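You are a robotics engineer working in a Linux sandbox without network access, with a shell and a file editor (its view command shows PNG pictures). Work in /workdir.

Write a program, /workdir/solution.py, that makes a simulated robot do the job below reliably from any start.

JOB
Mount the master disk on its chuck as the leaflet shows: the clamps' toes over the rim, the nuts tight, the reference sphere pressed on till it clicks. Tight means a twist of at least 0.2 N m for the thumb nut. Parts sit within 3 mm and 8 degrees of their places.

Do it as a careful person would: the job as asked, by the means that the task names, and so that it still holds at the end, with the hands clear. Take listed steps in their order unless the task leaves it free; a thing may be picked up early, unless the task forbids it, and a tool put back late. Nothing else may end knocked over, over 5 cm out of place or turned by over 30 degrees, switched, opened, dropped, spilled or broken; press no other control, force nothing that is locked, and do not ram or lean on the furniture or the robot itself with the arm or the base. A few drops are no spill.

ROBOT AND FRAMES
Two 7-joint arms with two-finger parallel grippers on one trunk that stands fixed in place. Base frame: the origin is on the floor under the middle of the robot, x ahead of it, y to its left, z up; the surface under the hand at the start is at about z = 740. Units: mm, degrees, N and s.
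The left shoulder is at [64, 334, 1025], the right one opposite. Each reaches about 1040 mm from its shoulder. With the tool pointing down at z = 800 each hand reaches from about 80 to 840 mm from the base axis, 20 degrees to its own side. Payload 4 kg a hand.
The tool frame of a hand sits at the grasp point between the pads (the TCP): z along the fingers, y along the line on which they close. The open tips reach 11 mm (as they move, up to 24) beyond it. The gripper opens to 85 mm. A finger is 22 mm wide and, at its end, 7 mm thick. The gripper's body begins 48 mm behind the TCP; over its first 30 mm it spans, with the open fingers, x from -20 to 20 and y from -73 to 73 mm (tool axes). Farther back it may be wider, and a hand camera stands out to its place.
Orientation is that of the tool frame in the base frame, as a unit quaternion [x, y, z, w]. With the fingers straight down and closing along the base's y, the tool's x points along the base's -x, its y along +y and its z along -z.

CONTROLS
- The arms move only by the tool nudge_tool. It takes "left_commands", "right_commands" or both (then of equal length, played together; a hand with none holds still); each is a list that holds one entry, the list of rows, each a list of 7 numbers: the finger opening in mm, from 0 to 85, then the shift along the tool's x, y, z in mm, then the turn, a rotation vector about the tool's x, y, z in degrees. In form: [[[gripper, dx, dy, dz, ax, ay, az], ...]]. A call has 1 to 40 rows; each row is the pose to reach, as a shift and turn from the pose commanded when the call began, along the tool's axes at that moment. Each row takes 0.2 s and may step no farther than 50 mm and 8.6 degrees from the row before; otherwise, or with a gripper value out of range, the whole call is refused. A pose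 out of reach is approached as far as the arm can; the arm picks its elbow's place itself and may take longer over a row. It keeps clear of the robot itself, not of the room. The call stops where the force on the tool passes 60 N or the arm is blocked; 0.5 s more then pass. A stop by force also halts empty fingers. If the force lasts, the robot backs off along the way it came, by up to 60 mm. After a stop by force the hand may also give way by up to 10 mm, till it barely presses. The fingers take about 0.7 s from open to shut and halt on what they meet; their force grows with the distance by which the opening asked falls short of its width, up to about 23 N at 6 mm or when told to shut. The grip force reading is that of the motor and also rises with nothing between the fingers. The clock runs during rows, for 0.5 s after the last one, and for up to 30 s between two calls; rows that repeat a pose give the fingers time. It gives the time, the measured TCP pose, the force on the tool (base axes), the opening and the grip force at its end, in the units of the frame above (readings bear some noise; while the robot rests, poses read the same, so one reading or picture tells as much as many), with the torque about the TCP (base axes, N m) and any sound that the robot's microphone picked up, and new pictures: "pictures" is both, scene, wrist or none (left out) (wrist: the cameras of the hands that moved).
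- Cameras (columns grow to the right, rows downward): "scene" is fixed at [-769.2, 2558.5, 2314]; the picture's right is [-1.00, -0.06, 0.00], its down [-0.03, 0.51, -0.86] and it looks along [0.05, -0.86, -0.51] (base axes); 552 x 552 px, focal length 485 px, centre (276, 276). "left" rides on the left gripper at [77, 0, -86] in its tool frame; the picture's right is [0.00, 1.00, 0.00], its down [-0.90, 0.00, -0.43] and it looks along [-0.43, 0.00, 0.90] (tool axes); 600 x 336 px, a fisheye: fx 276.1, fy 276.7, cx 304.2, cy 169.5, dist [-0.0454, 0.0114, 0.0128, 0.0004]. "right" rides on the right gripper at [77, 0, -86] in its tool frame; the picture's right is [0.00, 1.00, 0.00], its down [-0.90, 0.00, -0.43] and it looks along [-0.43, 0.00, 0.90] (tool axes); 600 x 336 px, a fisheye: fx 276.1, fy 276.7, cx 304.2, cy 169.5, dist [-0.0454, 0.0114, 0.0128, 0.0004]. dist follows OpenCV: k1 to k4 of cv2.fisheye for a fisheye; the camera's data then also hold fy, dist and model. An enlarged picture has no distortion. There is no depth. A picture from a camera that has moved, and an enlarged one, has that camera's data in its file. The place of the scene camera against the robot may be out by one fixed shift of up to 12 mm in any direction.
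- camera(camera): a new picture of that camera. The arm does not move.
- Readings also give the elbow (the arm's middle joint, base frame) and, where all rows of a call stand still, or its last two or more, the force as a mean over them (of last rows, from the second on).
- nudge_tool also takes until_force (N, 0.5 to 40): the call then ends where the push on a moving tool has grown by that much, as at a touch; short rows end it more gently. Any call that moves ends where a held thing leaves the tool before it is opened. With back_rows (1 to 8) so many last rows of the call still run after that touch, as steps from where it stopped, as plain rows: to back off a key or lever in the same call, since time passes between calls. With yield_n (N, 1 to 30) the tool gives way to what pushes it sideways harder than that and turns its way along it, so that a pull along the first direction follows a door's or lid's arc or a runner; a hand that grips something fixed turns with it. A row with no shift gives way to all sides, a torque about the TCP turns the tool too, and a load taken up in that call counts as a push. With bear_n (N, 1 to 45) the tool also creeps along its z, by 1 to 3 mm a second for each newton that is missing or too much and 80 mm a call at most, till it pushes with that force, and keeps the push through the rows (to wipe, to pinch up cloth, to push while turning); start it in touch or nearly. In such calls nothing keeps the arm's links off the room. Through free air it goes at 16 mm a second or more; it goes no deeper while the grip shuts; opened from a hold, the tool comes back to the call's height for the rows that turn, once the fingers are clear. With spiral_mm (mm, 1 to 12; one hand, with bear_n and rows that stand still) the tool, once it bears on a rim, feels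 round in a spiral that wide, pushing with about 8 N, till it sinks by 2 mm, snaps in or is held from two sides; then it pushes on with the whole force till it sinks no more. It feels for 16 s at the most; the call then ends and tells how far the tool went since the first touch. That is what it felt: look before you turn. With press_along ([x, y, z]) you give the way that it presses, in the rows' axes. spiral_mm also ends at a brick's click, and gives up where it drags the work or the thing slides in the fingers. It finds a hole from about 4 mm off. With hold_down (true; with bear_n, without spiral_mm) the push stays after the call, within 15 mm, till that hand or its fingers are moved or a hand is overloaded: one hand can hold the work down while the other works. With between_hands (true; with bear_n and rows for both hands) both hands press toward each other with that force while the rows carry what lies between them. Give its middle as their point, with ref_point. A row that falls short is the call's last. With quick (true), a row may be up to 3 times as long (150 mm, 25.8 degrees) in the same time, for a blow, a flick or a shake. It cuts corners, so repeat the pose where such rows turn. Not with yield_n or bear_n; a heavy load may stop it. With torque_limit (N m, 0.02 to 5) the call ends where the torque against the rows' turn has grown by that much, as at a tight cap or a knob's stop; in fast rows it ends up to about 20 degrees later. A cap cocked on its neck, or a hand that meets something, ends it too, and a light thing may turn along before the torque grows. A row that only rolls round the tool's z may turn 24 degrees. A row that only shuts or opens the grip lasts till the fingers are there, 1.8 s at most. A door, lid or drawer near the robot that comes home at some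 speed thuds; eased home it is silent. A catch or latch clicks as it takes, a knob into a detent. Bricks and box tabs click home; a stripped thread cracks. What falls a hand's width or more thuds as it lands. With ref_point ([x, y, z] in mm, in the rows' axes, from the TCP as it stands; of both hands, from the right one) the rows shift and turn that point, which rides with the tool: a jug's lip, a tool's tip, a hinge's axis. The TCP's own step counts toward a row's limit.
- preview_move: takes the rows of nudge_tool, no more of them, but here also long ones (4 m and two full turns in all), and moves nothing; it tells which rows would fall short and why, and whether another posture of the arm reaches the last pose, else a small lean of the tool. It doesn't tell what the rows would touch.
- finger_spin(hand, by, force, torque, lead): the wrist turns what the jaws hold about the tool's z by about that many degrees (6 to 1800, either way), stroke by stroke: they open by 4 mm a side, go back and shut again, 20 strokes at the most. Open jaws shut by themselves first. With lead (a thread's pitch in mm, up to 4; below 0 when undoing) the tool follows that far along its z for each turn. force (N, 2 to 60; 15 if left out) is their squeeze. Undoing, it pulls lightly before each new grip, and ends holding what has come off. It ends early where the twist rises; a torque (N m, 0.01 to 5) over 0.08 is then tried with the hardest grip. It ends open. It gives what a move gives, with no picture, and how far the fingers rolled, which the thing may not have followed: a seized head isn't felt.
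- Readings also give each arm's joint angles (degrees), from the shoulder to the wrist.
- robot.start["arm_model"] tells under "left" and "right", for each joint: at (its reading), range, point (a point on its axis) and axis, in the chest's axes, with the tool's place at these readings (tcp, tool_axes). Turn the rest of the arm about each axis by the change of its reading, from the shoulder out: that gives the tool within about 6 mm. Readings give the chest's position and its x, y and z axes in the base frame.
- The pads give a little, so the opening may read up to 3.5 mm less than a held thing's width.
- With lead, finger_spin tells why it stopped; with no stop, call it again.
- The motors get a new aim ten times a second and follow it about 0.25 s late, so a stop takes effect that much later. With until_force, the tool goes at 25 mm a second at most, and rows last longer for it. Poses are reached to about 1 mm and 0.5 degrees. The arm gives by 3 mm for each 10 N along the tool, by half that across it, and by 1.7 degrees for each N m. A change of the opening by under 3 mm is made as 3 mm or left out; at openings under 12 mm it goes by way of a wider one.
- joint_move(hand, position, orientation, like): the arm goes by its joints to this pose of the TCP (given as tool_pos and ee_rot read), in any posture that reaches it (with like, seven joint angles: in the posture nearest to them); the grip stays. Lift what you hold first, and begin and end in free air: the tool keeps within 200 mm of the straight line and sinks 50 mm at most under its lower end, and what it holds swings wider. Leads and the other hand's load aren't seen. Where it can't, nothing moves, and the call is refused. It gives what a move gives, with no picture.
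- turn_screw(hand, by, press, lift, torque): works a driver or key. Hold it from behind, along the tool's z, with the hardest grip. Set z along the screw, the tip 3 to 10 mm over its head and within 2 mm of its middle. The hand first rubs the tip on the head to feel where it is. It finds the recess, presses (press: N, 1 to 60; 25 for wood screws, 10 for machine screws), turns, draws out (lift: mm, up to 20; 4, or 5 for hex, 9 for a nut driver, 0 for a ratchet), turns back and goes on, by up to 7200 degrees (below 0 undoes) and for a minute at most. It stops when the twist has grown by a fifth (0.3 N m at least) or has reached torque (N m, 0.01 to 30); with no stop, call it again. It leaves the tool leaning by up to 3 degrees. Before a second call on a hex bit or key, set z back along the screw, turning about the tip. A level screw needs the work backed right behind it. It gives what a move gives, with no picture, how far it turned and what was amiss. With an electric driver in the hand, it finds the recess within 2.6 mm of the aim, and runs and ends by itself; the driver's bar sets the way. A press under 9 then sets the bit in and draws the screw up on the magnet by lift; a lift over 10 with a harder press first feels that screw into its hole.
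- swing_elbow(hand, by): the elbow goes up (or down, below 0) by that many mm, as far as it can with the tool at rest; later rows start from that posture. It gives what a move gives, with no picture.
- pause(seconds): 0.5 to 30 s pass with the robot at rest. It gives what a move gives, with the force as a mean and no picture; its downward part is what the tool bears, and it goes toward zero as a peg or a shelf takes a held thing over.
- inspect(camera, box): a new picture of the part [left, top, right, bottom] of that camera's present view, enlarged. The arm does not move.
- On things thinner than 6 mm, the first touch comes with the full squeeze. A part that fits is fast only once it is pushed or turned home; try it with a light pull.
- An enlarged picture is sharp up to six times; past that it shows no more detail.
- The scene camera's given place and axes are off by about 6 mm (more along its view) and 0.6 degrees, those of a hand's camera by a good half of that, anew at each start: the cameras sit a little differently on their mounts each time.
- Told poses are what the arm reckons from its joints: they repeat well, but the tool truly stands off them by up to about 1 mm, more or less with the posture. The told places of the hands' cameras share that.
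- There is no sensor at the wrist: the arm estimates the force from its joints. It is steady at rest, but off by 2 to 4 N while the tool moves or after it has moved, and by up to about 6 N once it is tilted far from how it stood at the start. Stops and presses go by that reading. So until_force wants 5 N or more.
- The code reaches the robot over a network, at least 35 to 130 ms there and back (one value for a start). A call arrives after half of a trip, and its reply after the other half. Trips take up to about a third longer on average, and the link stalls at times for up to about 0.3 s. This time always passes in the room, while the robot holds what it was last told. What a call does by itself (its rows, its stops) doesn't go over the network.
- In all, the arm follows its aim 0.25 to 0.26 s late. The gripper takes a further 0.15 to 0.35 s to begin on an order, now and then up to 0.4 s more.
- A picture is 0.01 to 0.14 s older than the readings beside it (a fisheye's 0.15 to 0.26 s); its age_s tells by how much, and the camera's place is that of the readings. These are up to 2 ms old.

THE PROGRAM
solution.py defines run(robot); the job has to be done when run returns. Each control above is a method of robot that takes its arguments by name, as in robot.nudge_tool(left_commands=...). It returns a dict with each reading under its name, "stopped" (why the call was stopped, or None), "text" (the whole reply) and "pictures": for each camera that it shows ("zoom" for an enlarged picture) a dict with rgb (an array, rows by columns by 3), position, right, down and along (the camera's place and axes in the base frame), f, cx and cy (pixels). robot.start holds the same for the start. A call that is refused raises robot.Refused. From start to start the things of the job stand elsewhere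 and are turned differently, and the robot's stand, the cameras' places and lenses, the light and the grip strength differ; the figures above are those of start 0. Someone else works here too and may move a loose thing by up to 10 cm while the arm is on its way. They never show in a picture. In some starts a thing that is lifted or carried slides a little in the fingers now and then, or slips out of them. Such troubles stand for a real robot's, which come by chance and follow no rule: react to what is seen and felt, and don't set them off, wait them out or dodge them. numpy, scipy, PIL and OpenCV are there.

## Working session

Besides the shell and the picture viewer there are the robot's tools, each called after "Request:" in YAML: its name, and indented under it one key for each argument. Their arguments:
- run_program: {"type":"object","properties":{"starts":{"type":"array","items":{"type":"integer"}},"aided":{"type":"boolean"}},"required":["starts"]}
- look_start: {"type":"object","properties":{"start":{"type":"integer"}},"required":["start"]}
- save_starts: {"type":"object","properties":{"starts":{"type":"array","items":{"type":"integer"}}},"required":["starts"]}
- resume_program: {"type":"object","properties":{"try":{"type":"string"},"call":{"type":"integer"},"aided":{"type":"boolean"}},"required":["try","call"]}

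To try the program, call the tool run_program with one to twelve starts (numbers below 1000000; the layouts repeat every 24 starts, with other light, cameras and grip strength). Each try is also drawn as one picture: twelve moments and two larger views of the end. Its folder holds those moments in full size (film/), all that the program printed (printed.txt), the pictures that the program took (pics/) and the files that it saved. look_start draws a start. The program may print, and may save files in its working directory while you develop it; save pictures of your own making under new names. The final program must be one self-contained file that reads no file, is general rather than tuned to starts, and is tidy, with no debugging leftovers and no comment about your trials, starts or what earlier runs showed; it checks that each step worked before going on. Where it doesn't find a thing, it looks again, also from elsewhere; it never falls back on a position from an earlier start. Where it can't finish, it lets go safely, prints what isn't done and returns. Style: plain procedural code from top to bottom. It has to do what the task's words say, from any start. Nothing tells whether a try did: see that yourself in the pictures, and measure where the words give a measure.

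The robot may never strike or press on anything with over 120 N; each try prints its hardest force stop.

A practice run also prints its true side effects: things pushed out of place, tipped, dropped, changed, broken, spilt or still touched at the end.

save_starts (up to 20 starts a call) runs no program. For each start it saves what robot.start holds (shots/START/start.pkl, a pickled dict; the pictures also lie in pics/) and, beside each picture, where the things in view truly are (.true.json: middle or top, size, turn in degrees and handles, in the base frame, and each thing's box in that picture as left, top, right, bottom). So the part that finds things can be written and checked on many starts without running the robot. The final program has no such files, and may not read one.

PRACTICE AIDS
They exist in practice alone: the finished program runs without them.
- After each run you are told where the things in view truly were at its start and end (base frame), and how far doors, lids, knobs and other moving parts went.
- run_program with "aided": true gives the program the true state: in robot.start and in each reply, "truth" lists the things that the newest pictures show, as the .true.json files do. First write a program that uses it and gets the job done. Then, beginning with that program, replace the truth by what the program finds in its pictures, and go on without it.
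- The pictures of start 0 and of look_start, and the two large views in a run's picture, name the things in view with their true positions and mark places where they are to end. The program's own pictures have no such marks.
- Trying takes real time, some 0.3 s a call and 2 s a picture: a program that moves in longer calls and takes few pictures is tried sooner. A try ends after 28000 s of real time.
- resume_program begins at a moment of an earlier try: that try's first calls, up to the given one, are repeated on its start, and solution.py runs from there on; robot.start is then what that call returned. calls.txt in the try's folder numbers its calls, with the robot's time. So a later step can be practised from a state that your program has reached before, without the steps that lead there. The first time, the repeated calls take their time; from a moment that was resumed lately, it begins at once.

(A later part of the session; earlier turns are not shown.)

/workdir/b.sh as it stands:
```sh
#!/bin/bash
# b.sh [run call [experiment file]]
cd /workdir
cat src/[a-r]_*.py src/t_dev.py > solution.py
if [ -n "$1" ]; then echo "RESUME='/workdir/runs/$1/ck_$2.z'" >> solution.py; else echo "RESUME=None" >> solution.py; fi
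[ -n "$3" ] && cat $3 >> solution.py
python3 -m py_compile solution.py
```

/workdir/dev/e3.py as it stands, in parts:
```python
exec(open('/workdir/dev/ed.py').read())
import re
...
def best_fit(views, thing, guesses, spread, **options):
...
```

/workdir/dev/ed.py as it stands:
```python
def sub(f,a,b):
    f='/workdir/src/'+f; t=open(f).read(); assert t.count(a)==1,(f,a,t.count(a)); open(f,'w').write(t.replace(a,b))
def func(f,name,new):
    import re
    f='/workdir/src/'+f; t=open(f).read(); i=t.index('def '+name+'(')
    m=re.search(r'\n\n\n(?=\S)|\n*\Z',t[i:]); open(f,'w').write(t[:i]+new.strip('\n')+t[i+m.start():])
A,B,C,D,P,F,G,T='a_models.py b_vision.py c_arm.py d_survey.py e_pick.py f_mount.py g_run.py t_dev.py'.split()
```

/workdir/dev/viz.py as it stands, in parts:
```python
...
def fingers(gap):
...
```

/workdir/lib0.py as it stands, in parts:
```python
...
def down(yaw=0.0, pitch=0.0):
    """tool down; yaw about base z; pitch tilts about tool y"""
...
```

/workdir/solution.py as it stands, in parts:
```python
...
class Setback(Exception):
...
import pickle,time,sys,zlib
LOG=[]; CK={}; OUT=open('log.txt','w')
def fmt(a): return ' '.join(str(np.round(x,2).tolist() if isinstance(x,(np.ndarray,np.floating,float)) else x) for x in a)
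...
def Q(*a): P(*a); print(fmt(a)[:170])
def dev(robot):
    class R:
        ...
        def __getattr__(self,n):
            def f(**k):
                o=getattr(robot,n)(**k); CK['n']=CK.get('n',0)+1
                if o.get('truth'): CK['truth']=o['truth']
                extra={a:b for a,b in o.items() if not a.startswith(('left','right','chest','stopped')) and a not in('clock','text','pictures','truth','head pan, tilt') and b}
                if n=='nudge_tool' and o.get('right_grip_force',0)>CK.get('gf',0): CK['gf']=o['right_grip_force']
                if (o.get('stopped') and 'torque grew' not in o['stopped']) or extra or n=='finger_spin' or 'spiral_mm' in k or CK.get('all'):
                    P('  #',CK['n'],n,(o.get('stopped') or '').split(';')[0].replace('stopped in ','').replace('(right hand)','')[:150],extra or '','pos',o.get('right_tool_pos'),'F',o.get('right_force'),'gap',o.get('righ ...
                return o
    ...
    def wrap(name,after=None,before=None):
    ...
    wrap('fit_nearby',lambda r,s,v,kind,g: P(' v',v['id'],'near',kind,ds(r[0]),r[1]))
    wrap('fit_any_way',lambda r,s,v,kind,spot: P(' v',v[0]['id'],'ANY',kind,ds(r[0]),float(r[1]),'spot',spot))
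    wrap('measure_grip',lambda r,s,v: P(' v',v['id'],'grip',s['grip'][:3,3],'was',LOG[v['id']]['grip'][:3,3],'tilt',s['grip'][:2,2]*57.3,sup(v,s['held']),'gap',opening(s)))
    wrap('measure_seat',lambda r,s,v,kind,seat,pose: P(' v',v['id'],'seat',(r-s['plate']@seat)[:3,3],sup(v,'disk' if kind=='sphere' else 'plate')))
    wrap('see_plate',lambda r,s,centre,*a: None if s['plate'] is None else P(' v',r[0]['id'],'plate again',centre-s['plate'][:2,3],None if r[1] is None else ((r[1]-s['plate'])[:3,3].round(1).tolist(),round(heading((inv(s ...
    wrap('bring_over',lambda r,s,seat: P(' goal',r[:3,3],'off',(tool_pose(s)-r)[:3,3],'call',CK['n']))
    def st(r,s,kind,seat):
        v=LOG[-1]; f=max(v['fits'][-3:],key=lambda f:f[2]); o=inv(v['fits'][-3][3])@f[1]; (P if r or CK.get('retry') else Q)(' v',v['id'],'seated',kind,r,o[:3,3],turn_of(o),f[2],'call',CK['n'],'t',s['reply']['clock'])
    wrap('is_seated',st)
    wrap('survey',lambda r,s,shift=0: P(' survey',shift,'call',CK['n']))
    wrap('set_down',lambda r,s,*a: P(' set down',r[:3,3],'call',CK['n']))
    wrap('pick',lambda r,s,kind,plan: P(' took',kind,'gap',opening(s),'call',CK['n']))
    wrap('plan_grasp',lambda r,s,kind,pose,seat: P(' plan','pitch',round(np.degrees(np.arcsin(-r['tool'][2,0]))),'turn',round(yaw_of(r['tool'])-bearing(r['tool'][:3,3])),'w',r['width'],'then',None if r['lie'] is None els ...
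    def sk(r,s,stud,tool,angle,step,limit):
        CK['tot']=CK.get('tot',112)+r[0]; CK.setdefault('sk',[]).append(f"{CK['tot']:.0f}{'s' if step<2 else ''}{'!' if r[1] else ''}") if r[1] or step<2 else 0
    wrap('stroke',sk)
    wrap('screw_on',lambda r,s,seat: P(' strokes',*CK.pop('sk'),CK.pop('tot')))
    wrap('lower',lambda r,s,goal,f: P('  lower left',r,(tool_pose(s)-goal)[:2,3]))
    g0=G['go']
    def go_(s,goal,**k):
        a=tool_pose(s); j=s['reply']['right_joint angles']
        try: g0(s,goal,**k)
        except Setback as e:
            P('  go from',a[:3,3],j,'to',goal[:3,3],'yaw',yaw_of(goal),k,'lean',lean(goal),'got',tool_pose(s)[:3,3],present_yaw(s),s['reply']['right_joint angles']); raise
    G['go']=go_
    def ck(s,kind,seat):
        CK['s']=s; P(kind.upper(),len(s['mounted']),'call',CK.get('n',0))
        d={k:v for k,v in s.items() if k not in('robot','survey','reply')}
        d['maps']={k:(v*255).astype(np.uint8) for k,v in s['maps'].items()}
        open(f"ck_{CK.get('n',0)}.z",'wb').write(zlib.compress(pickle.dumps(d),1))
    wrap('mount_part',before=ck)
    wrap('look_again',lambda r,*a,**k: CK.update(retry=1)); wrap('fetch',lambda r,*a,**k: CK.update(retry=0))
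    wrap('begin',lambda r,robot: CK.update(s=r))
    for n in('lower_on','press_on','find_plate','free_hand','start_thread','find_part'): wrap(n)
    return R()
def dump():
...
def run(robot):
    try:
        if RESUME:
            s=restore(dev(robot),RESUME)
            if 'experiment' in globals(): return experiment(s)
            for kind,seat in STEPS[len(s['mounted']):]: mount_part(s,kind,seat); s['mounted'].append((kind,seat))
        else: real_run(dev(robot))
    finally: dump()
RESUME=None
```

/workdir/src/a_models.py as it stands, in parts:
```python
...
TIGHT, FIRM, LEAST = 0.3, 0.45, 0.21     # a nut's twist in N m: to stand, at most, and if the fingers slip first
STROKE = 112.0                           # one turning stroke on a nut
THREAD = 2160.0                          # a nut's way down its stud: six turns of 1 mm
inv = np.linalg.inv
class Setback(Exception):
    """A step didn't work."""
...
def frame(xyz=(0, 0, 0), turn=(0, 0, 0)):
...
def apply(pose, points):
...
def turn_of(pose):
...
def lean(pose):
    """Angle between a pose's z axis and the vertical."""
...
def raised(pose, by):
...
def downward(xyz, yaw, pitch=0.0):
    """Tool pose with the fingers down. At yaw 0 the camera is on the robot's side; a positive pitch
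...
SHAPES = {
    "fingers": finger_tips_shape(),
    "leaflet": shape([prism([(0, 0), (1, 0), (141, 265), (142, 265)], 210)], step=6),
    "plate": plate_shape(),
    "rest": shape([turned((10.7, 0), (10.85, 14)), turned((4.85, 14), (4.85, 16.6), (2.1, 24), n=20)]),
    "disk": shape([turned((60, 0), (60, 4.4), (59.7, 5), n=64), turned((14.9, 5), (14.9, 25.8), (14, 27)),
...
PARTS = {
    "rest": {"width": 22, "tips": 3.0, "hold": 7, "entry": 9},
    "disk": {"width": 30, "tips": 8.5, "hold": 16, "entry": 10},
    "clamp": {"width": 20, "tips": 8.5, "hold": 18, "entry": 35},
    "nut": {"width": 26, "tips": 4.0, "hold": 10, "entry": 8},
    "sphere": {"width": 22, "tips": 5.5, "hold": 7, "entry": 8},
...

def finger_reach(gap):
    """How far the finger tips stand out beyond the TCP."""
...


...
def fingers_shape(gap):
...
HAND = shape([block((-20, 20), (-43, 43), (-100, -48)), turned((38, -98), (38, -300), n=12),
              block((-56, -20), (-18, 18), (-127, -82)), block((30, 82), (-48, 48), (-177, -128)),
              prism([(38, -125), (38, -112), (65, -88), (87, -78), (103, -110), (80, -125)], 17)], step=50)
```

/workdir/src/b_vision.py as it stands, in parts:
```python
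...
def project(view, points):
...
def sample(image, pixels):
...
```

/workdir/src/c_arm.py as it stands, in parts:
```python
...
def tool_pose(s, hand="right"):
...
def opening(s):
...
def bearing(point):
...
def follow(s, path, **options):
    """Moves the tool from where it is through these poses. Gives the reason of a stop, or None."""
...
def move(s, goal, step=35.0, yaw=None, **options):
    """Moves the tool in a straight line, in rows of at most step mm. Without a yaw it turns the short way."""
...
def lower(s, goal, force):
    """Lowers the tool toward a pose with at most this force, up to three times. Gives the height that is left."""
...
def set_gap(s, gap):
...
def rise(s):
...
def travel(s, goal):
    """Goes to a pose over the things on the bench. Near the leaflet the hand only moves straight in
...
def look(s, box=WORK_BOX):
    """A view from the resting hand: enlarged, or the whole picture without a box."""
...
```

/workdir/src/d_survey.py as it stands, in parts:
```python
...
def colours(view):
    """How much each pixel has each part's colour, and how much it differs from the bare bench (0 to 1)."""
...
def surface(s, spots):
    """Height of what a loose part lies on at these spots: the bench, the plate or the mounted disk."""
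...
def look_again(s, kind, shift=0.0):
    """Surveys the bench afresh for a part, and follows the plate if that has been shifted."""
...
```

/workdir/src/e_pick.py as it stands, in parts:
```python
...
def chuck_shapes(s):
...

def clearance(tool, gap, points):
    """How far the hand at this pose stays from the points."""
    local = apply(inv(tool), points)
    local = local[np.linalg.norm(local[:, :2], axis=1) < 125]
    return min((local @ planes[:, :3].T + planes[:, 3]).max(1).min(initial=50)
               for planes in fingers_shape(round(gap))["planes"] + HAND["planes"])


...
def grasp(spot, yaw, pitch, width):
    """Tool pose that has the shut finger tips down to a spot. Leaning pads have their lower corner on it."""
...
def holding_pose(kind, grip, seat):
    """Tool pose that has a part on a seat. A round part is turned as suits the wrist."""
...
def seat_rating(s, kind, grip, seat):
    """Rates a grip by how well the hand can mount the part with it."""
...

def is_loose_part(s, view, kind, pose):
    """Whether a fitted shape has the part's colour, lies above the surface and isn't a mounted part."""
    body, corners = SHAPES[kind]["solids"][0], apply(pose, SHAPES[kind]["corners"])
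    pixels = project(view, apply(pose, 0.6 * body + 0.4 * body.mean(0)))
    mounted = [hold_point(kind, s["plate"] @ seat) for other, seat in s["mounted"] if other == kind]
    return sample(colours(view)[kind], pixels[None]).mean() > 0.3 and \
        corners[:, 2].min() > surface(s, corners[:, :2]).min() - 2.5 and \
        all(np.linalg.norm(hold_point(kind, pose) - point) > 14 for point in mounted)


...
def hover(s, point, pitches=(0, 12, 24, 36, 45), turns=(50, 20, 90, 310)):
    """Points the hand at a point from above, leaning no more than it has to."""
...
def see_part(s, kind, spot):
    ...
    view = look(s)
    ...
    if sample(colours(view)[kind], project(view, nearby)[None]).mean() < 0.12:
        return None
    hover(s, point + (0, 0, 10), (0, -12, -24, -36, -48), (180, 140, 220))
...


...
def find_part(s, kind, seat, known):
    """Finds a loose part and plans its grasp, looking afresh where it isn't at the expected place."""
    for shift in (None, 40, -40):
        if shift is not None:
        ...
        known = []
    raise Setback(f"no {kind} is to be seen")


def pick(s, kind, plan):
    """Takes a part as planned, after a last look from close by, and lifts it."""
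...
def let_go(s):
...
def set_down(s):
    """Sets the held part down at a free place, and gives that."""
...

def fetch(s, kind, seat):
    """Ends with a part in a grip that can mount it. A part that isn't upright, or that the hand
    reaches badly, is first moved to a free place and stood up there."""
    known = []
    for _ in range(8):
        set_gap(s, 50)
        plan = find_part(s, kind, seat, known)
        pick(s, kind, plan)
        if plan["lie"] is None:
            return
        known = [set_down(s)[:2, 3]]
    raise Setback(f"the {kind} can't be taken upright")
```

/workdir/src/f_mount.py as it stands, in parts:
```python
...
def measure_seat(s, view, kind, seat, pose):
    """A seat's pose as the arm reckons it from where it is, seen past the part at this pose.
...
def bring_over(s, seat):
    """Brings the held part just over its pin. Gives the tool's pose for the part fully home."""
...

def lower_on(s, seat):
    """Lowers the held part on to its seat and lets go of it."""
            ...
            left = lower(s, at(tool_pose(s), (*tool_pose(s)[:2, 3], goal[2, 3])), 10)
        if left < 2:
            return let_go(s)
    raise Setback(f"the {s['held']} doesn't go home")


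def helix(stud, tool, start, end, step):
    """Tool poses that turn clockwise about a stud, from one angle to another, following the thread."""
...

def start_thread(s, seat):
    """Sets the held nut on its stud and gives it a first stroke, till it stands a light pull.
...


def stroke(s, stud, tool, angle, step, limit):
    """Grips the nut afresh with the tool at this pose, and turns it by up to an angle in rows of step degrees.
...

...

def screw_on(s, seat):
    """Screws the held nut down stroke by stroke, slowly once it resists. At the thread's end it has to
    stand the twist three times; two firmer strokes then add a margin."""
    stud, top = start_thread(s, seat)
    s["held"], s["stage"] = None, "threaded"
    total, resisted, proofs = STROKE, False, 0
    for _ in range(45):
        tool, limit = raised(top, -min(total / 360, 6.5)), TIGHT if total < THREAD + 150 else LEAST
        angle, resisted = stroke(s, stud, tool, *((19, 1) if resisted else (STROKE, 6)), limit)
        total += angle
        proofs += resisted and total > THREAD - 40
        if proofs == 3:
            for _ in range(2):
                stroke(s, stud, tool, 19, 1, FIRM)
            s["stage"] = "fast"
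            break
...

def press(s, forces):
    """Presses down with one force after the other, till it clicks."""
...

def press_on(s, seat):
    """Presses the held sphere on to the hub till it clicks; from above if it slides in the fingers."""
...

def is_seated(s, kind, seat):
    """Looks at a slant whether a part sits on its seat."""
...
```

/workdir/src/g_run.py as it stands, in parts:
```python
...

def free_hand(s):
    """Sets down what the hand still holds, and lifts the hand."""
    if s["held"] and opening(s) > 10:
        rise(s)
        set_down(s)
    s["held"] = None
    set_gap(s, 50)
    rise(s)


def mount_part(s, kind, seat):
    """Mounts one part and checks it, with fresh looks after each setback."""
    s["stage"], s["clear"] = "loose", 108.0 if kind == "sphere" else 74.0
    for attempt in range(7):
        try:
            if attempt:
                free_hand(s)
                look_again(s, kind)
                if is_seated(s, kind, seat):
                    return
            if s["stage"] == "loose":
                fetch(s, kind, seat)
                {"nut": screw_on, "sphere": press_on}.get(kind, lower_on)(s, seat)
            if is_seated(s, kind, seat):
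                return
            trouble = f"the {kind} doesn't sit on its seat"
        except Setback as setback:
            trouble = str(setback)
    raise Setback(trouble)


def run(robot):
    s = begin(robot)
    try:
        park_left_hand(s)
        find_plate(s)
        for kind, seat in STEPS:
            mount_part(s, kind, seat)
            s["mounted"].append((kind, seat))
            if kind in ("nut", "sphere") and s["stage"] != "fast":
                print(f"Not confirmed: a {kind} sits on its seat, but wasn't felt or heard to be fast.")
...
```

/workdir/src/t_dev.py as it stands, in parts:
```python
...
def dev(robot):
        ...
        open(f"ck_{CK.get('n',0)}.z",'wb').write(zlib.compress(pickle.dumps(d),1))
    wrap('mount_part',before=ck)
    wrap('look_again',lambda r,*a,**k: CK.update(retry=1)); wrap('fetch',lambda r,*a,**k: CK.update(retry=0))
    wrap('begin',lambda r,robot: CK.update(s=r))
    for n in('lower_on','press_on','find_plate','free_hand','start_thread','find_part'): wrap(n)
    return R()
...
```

```bash
cd /workdir; cp -r src src_031; cat > /tmp/e1.py <<'EOF'
exec(open('/workdir/dev/ed.py').read())
sub(A,'''def finger_reach(gap):''','''def distance_to(thing, pose, points):
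    """How far each point is outside a shape, roughly; below 0 inside it."""
    local = apply(inv(pose), points)
    return np.min([(local @ planes[:, :3].T + planes[:, 3]).max(1) for planes in thing["planes"]], 0)


def finger_reach(gap):''')
func(P,'clearance','''
def clearance(tool, gap, points):
    """How far the hand at this pose stays from the points."""
    near = points[np.linalg.norm(apply(inv(tool), points)[:, :2], axis=1) < 125]
    return min(distance_to(thing, tool, near).min(initial=50) for thing in (fingers_shape(round(gap)), HAND))
''')
func(P,'is_loose_part','''
def is_loose_part(s, view, kind, pose):
    """Whether a fitted shape has the part's colour and lies free, neither in the bench nor in the chuck."""
    body, corners = SHAPES[kind]["solids"][0], apply(pose, SHAPES[kind]["corners"])
    core = apply(pose, 0.6 * body + 0.4 * body.mean(0))
    buried = np.any([distance_to(thing, place, core) < 0 for thing, place in chuck_shapes(s)], 0)
    return sample(colours(view)[kind], project(view, core)[None]).mean() > 0.3 and buried.mean() < 0.1 and \\
        corners[:, 2].min() > surface(s, corners[:, :2]).min() - 2.5
''')
sub(P,'''    """Finds a loose part and plans its grasp, looking afresh where it isn't at the expected place."""''',
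 '''    """Finds a loose part and plans its grasp, looking afresh where it isn't at the expected place.
    Gives None if it isn't to be seen from anywhere."""''')
sub(P,'''    raise Setback(f"no {kind} is to be seen")''','''    return None''')
func(P,'fetch','''
def fetch(s, kind, seat):
    """Ends with a part in a grip that can mount it, or gives False if there is none. A part that isn't
    upright, or that the hand reaches badly, is first moved to a free place and stood up there."""
    known = []
    for _ in range(8):
        set_gap(s, 50)
        plan = find_part(s, kind, seat, known)
        if plan is None:
            return False
        pick(s, kind, plan)
        if plan["lie"] is None:
            return True
        known = [set_down(s)[:2, 3]]
    raise Setback(f"the {kind} can't be taken upright")
''')
sub(F,'''def lower_on(s, seat):''','''def stands_pull(s):
    """Pulls lightly at the held part. Gives whether it stays where it is."""
    start = tool_pose(s)
    move(s, raised(start, 12), step=1, until_force=7)
    return (tool_pose(s) - start)[2, 3] < 4


def lower_on(s, seat):''')
sub(F,'''        if left < 2:
            return let_go(s)''','''        if left < 2 or stands_pull(s):
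            return let_go(s)''')
func(F,'start_thread','''
def screw_on(s, seat):
    """Sets the held nut on its stud and gives it a first stroke, till it stands a light pull; then screws it down."""
    for _ in range(4):
        goal = bring_over(s, seat)
        stud, height = goal @ s["grip"], lower(s, raised(goal, 6), 6) + 6
        if 4 < height < 9.5:
            follow(s, helix(stud, raised(goal, height - 1.2), 0, STROKE, 6))
            if stands_pull(s):
                return screw_down(s, stud, raised(goal, height - 0.2), STROKE)
    raise Setback("the nut doesn't take the thread")
''')
t=open('/workdir/src/'+F).read()
i=t.index('def screw_on'); j=t.index('def stroke'); first=t[i:j]; t=t[:i]+t[j:]
i=t.index('def screw_on'); j=t.index('def press(')
t=t[:i]+'''def screw_down(s, stud, top, total):
    """Screws a nut down stroke by stroke, slowly once it resists. top is the tool's pose at the thread's
    start, total the angle turned since. At the thread's end the nut has to stand the twist three times;
    two firmer strokes then add a margin."""
    s["held"], resisted, proofs = None, False, 0
    for _ in range(45):
        tool, limit = raised(top, -min(total / 360, 6.5)), TIGHT if total < THREAD + 150 else LEAST
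        angle, resisted = stroke(s, stud, tool, *((19, 1) if resisted else (STROKE, 6)), limit)
        total += angle
        proofs += resisted and total > THREAD - 40
        if proofs == 3:
            for _ in range(2):
                stroke(s, stud, tool, 19, 1, FIRM)
            s["fast"] = True
            break
    let_go(s)


'''+first+'''def screw_further(s, seat, stud, height):
    """Takes hold of a nut that is this high on its stud, and screws it down."""
    pinch = frame((0, 0, PARTS["nut"]["tips"]))
    grips = [inv(grasp(pinch, 0, pitch, PARTS["nut"]["width"])) for pitch in (0, 10, -10, 18, -18)]
    grip = max(grips, key=lambda grip: seat_rating(s, "nut", grip, seat) + lean(grip) / 6)
    home = holding_pose("nut", grip, stud)
    set_gap(s, PARTS["nut"]["width"] + 9)
    travel(s, raised(home, height + 0.8))
    screw_down(s, stud, raised(home, 6.8), max(0, THREAD + 100 - 360 * height))


'''+t[j:]
open('/workdir/src/'+F,'w').write(t)
sub(F,'s["stage"] = "fast"','s["fast"] = True')
func(F,'press_on','''
def push_home(s, hub):
    """Pushes on the top of the sphere with shut fingers."""
    top = apply(hub, (0, 0, 38 + finger_reach(0)))
    set_gap(s, 0)
    travel(s, raised(downward(top, bearing(top) + 50), 12))
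    press(s, (28, 40))
    rise(s)


def press_on(s, seat):
    """Presses the held sphere on to the hub till it clicks; from above if it slides in the fingers."""
    for _ in range(4):
        goal = bring_over(s, seat)
        if lower(s, raised(goal, 3), 10) < 2:
            break
    else:
        raise Setback("the sphere doesn't go on the hub")
    press(s, (24, 32))
    let_go(s)
    if not s["fast"]:
        push_home(s, goal @ s["grip"])
''')
func(F,'is_seated','''
def see_seat(s, kind, seat):
    """Looks at a seat from a slant. Gives its pose and how far over it the part sits:
    infinitely far if none is on the pin or stud."""
    set_gap(s, 50)
    hover(s, apply(s["plate"] @ seat, (0, 0, 15)), (15, 25))
    view = look(s)
    target = measure_seat(s, view, kind, seat, s["plate"] @ seat)
    play = 1.5 if kind == "disk" else 0.4
    pose, support = best_fit([view], SHAPES[kind], [raised(target, dz) for dz in (0, 3, 6)],
                             (play, play, 4, 1, 1, 3 if kind == "clamp" else 0.01), covers=chuck_shapes(s))
    off = inv(target) @ pose
    there = support > 0.5 and np.linalg.norm(off[:2, 3]) < 2.2 and np.linalg.norm(turn_of(off)) < 5
    return target, abs(off[2, 3]) if there else np.inf
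''')
func(G,'free_hand','''
def free_hand(s):
    """Sets down what the hand still holds, unless that is stuck, and lifts the hand."""
    if s["held"] and opening(s) > 10 and not stands_pull(s):
        set_down(s)
    s["held"] = None
    set_gap(s, 50)
    rise(s)
''')
func(G,'mount_part','''
def mount_part(s, kind, seat):
    """Mounts one part and checks it. After a setback it looks afresh, and goes on from what it sees."""
    s["fast"], s["clear"] = kind not in ("nut", "sphere"), 108.0 if kind == "sphere" else 74.0
    for attempt in range(7):
        try:
            target, height = None, np.inf
            if attempt:
                free_hand(s)
                look_again(s, kind)
                target, height = see_seat(s, kind, seat)
            if height < 9 and kind == "nut":
                screw_further(s, seat, target, height)
            elif height < 9 and kind == "sphere":
                push_home(s, target)
            elif height > 2:
                if not fetch(s, kind, seat):
                    trouble = f"no {kind} is to be seen"
                    break
                {"nut": screw_on, "sphere": press_on}.get(kind, lower_on)(s, seat)
            if see_seat(s, kind, seat)[1] < 2:
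                return
            trouble = f"the {kind} doesn't sit on its seat"
        except Setback as setback:
            trouble = str(setback)
    raise Setback(trouble)
''')
sub(G,'''if kind in ("nut", "sphere") and s["stage"] != "fast":''','''if not s["fast"]:''')
EOF
python3 /tmp/e1.py; grep -n '"heard"\]\|stage' src/[a-r]*.py
```

```text
src/c_arm.py:9:    s["heard"] += s["reply"].get("heard") or ""
src/f_mount.py:130:        if "snap" in s["heard"] or "click" in s["heard"]:
```

```bash
cd /workdir; cat > /tmp/e2.py <<'EOF'
exec(open('/workdir/dev/ed.py').read())
sub(G,'''    s["fast"], s["clear"] = kind not in ("nut", "sphere"), 108.0 if kind == "sphere" else 74.0
''','''    s["fast"], s["heard"] = kind not in ("nut", "sphere"), ""
    s["clear"] = 108.0 if kind == "sphere" else 74.0
''')
sub(G,'''            if height < 9 and kind == "nut":
                screw_further(s, seat, target, height)
            elif height < 9 and kind == "sphere":
                push_home(s, target)
''','''            if height < 9 and not s["fast"] and kind == "nut":
                screw_further(s, seat, target, height)
            elif height < 9 and not s["fast"]:
                push_home(s, target)
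''')
sub(T,"""(P if r or CK.get('retry') else Q)(' v',v['id'],'seated',kind,r,""","""(P if r[1]<2 or CK.get('retry') else Q)(' v',v['id'],'seated',kind,float(r[1]),""")
sub(T,"wrap('is_seated',st)","wrap('see_seat',st)")
sub(T,"""    wrap('screw_on',lambda r,s,seat: P(' strokes',*CK.pop('sk'),CK.pop('tot')))""",
"""    wrap('screw_down',lambda r,s,*a: P(' strokes',*CK.pop('sk'),CK.pop('tot'),s['fast']),before=lambda s,stud,top,total: CK.update(tot=total,sk=[]))
    wrap('stands_pull',lambda r,s: P('  pull',r,tool_pose(s)[2,3]-CK['z']),before=lambda s: CK.update(z=tool_pose(s)[2,3]))
    wrap('screw_further',before=lambda s,seat,stud,h: P(' further',h)); wrap('push_home',before=lambda s,hub: P(' push home'))""")
sub(T,"'free_hand','start_thread','find_part'","'free_hand','screw_on','find_part'")
sub(T,"""                o=getattr(robot,n)(**k); CK['n']=CK.get('n',0)+1
""","""                o=getattr(robot,n)(**k); CK['n']=CK.get('n',0)+1
                if o.get('clock',0)>CAP: raise Cap()
""")
sub(T,"LOG=[]; CK={};","class Cap(BaseException): pass\nCAP=2500\nLOG=[]; CK={};")
sub(T,"    finally: dump()","    except Cap: Q('CAP reached')\n    finally: dump()")
EOF
python3 /tmp/e2.py; cat > dev/x5.py <<'EOF'
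_dev=dev
def dev(robot):
    r=_dev(robot); G=globals(); rng=np.random.default_rng(int(robot.start['right_tool_pos'][0]*10)); done=set()
    at_total=rng.choice([0,0,900,2000]); sph=rng.random()<0.5
    s0=G['stroke']
    def sk(s,*a):
        if len(s['mounted'])==8 and 8 not in done and CK['tot']>at_total:
            done.add(8); P(' INJECT at',CK['tot']); raise Setback('test')
        return s0(s,*a)
    G['stroke']=sk
    p0=G['press']
    def pr(s,f):
        if sph and 10 not in done:
            done.add(10); P(' INJECT sphere'); let_go(s); raise Setback('test')
        return p0(s,f)
    G['press']=pr
    return r
EOF
./b.sh "" "" dev/x5.py; python3 -m pyflakes solution.py 2>&1 | head; sed -n '/^def stands_pull/,$p' src/f_mount.py
```

```text
python3.13: No module named pyflakes
def stands_pull(s):
    """Pulls lightly at the held part. Gives whether it stays where it is."""
    start = tool_pose(s)
    move(s, raised(start, 12), step=1, until_force=7)
    return (tool_pose(s) - start)[2, 3] < 4


def lower_on(s, seat):
    """Lowers the held part on to its seat and lets go of it."""
    for attempt in range(4):
        goal = bring_over(s, seat)
        left = lower(s, goal, 10)
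        if attempt and left > 2:
            call(s, "nudge_tool", right_commands=[[[s["gap"], 0, 0, 0, 0, 0, 0]] * 2], bear_n=10, spiral_mm=3)
            left = lower(s, at(tool_pose(s), (*tool_pose(s)[:2, 3], goal[2, 3])), 10)
        if left < 2 or stands_pull(s):
            return let_go(s)
    raise Setback(f"the {s['held']} doesn't go home")


def helix(stud, tool, start, end, step):
    """Tool poses that turn clockwise about a stud, from one angle to another, following the thread."""
    angles = np.linspace(start, end, 2 + int(abs(end - start) / step))[1:]
    return [stud @ frame((0, 0, -angle / 360), (0, 0, -angle)) @ inv(stud) @ tool for angle in angles]


def stroke(s, stud, tool, angle, step, limit):
    """Grips the nut afresh with the tool at this pose, and turns it by up to an angle in rows of step degrees.
    Gives the angle turned, and whether the nut resisted with the limit's twist."""
    def turned():
        return yaw_of(tool) - yaw_of(tool_pose(s), yaw_of(tool))

    set_gap(s, PARTS["nut"]["width"] + 9)
    follow(s, helix(stud, tool, turned(), 0, 7.5))
    set_gap(s, 0)
    if opening(s) < PARTS["nut"]["width"] - 4:
        raise Setback("the nut has left its stud")
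    stopped = follow(s, helix(stud, tool, 0, angle, step), torque_limit=limit)
    return turned(), "torque grew" in (stopped or "")


def screw_down(s, stud, top, total):
    """Screws a nut down stroke by stroke, slowly once it resists. top is the tool's pose at the thread's
    start, total the angle turned since. At the thread's end the nut has to stand the twist three times;
    two firmer strokes then add a margin."""
    s["held"], resisted, proofs = None, False, 0
    for _ in range(45):
        tool, limit = raised(top, -min(total / 360, 6.5)), TIGHT if total < THREAD + 150 else LEAST
        angle, resisted = stroke(s, stud, tool, *((19, 1) if resisted else (STROKE, 6)), limit)
        total += angle
        proofs += resisted and total > THREAD - 40
        if proofs == 3:
            for _ in range(2):
                stroke(s, stud, tool, 19, 1, FIRM)
            s["fast"] = True
            break
    let_go(s)


def screw_on(s, seat):
    """Sets the held nut on its stud and gives it a first stroke, till it stands a light pull; then screws it down."""
    for _ in range(4):
        goal = bring_over(s, seat)
        stud, height = goal @ s["grip"], lower(s, raised(goal, 6), 6) + 6
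        if 4 < height < 9.5:
            follow(s, helix(stud, raised(goal, height - 1.2), 0, STROKE, 6))
            if stands_pull(s):
                return screw_down(s, stud, raised(goal, height - 0.2), STROKE)
    raise Setback("the nut doesn't take the thread")


def screw_further(s, seat, stud, height):
    """Takes hold of a nut that is this high on its stud, and screws it down."""
    pinch = frame((0, 0, PARTS["nut"]["tips"]))
    grips = [inv(grasp(pinch, 0, pitch, PARTS["nut"]["width"])) for pitch in (0, 10, -10, 18, -18)]
    grip = max(grips, key=lambda grip: seat_rating(s, "nut", grip, seat) + lean(grip) / 6)
    home = holding_pose("nut", grip, stud)
    set_gap(s, PARTS["nut"]["width"] + 9)
    travel(s, raised(home, height + 0.8))
    screw_down(s, stud, raised(home, 6.8), max(0, THREAD + 100 - 360 * height))


def press(s, forces):
    """Presses down with one force after the other, till it clicks."""
    for force in forces:
        move(s, raised(tool_pose(s), -30), step=1.5, until_force=force)
        if "snap" in s["heard"] or "click" in s["heard"]:
            s["fast"] = True
            return


def push_home(s, hub):
    """Pushes on the top of the sphere with shut fingers."""
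    top = apply(hub, (0, 0, 38 + finger_reach(0)))
    set_gap(s, 0)
    travel(s, raised(downward(top, bearing(top) + 50), 12))
    press(s, (28, 40))
    rise(s)


def press_on(s, seat):
    """Presses the held sphere on to the hub till it clicks; from above if it slides in the fingers."""
    for _ in range(4):
        goal = bring_over(s, seat)
        if lower(s, raised(goal, 3), 10) < 2:
            break
    else:
        raise Setback("the sphere doesn't go on the hub")
    press(s, (24, 32))
    let_go(s)
    if not s["fast"]:
        push_home(s, goal @ s["grip"])


def see_seat(s, kind, seat):
    """Looks at a seat from a slant. Gives its pose and how far over it the part sits:
    infinitely far if none is on the pin or stud."""
    set_gap(s, 50)
    hover(s, apply(s["plate"] @ seat, (0, 0, 15)), (15, 25))
    view = look(s)
    target = measure_seat(s, view, kind, seat, s["plate"] @ seat)
    play = 1.5 if kind == "disk" else 0.4
    pose, support = best_fit([view], SHAPES[kind], [raised(target, dz) for dz in (0, 3, 6)],
                             (play, play, 4, 1, 1, 3 if kind == "clamp" else 0.01), covers=chuck_shapes(s))
    off = inv(target) @ pose
    there = support > 0.5 and np.linalg.norm(off[:2, 3]) < 2.2 and np.linalg.norm(turn_of(off)) < 5
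    return target, abs(off[2, 3]) if there else np.inf
```

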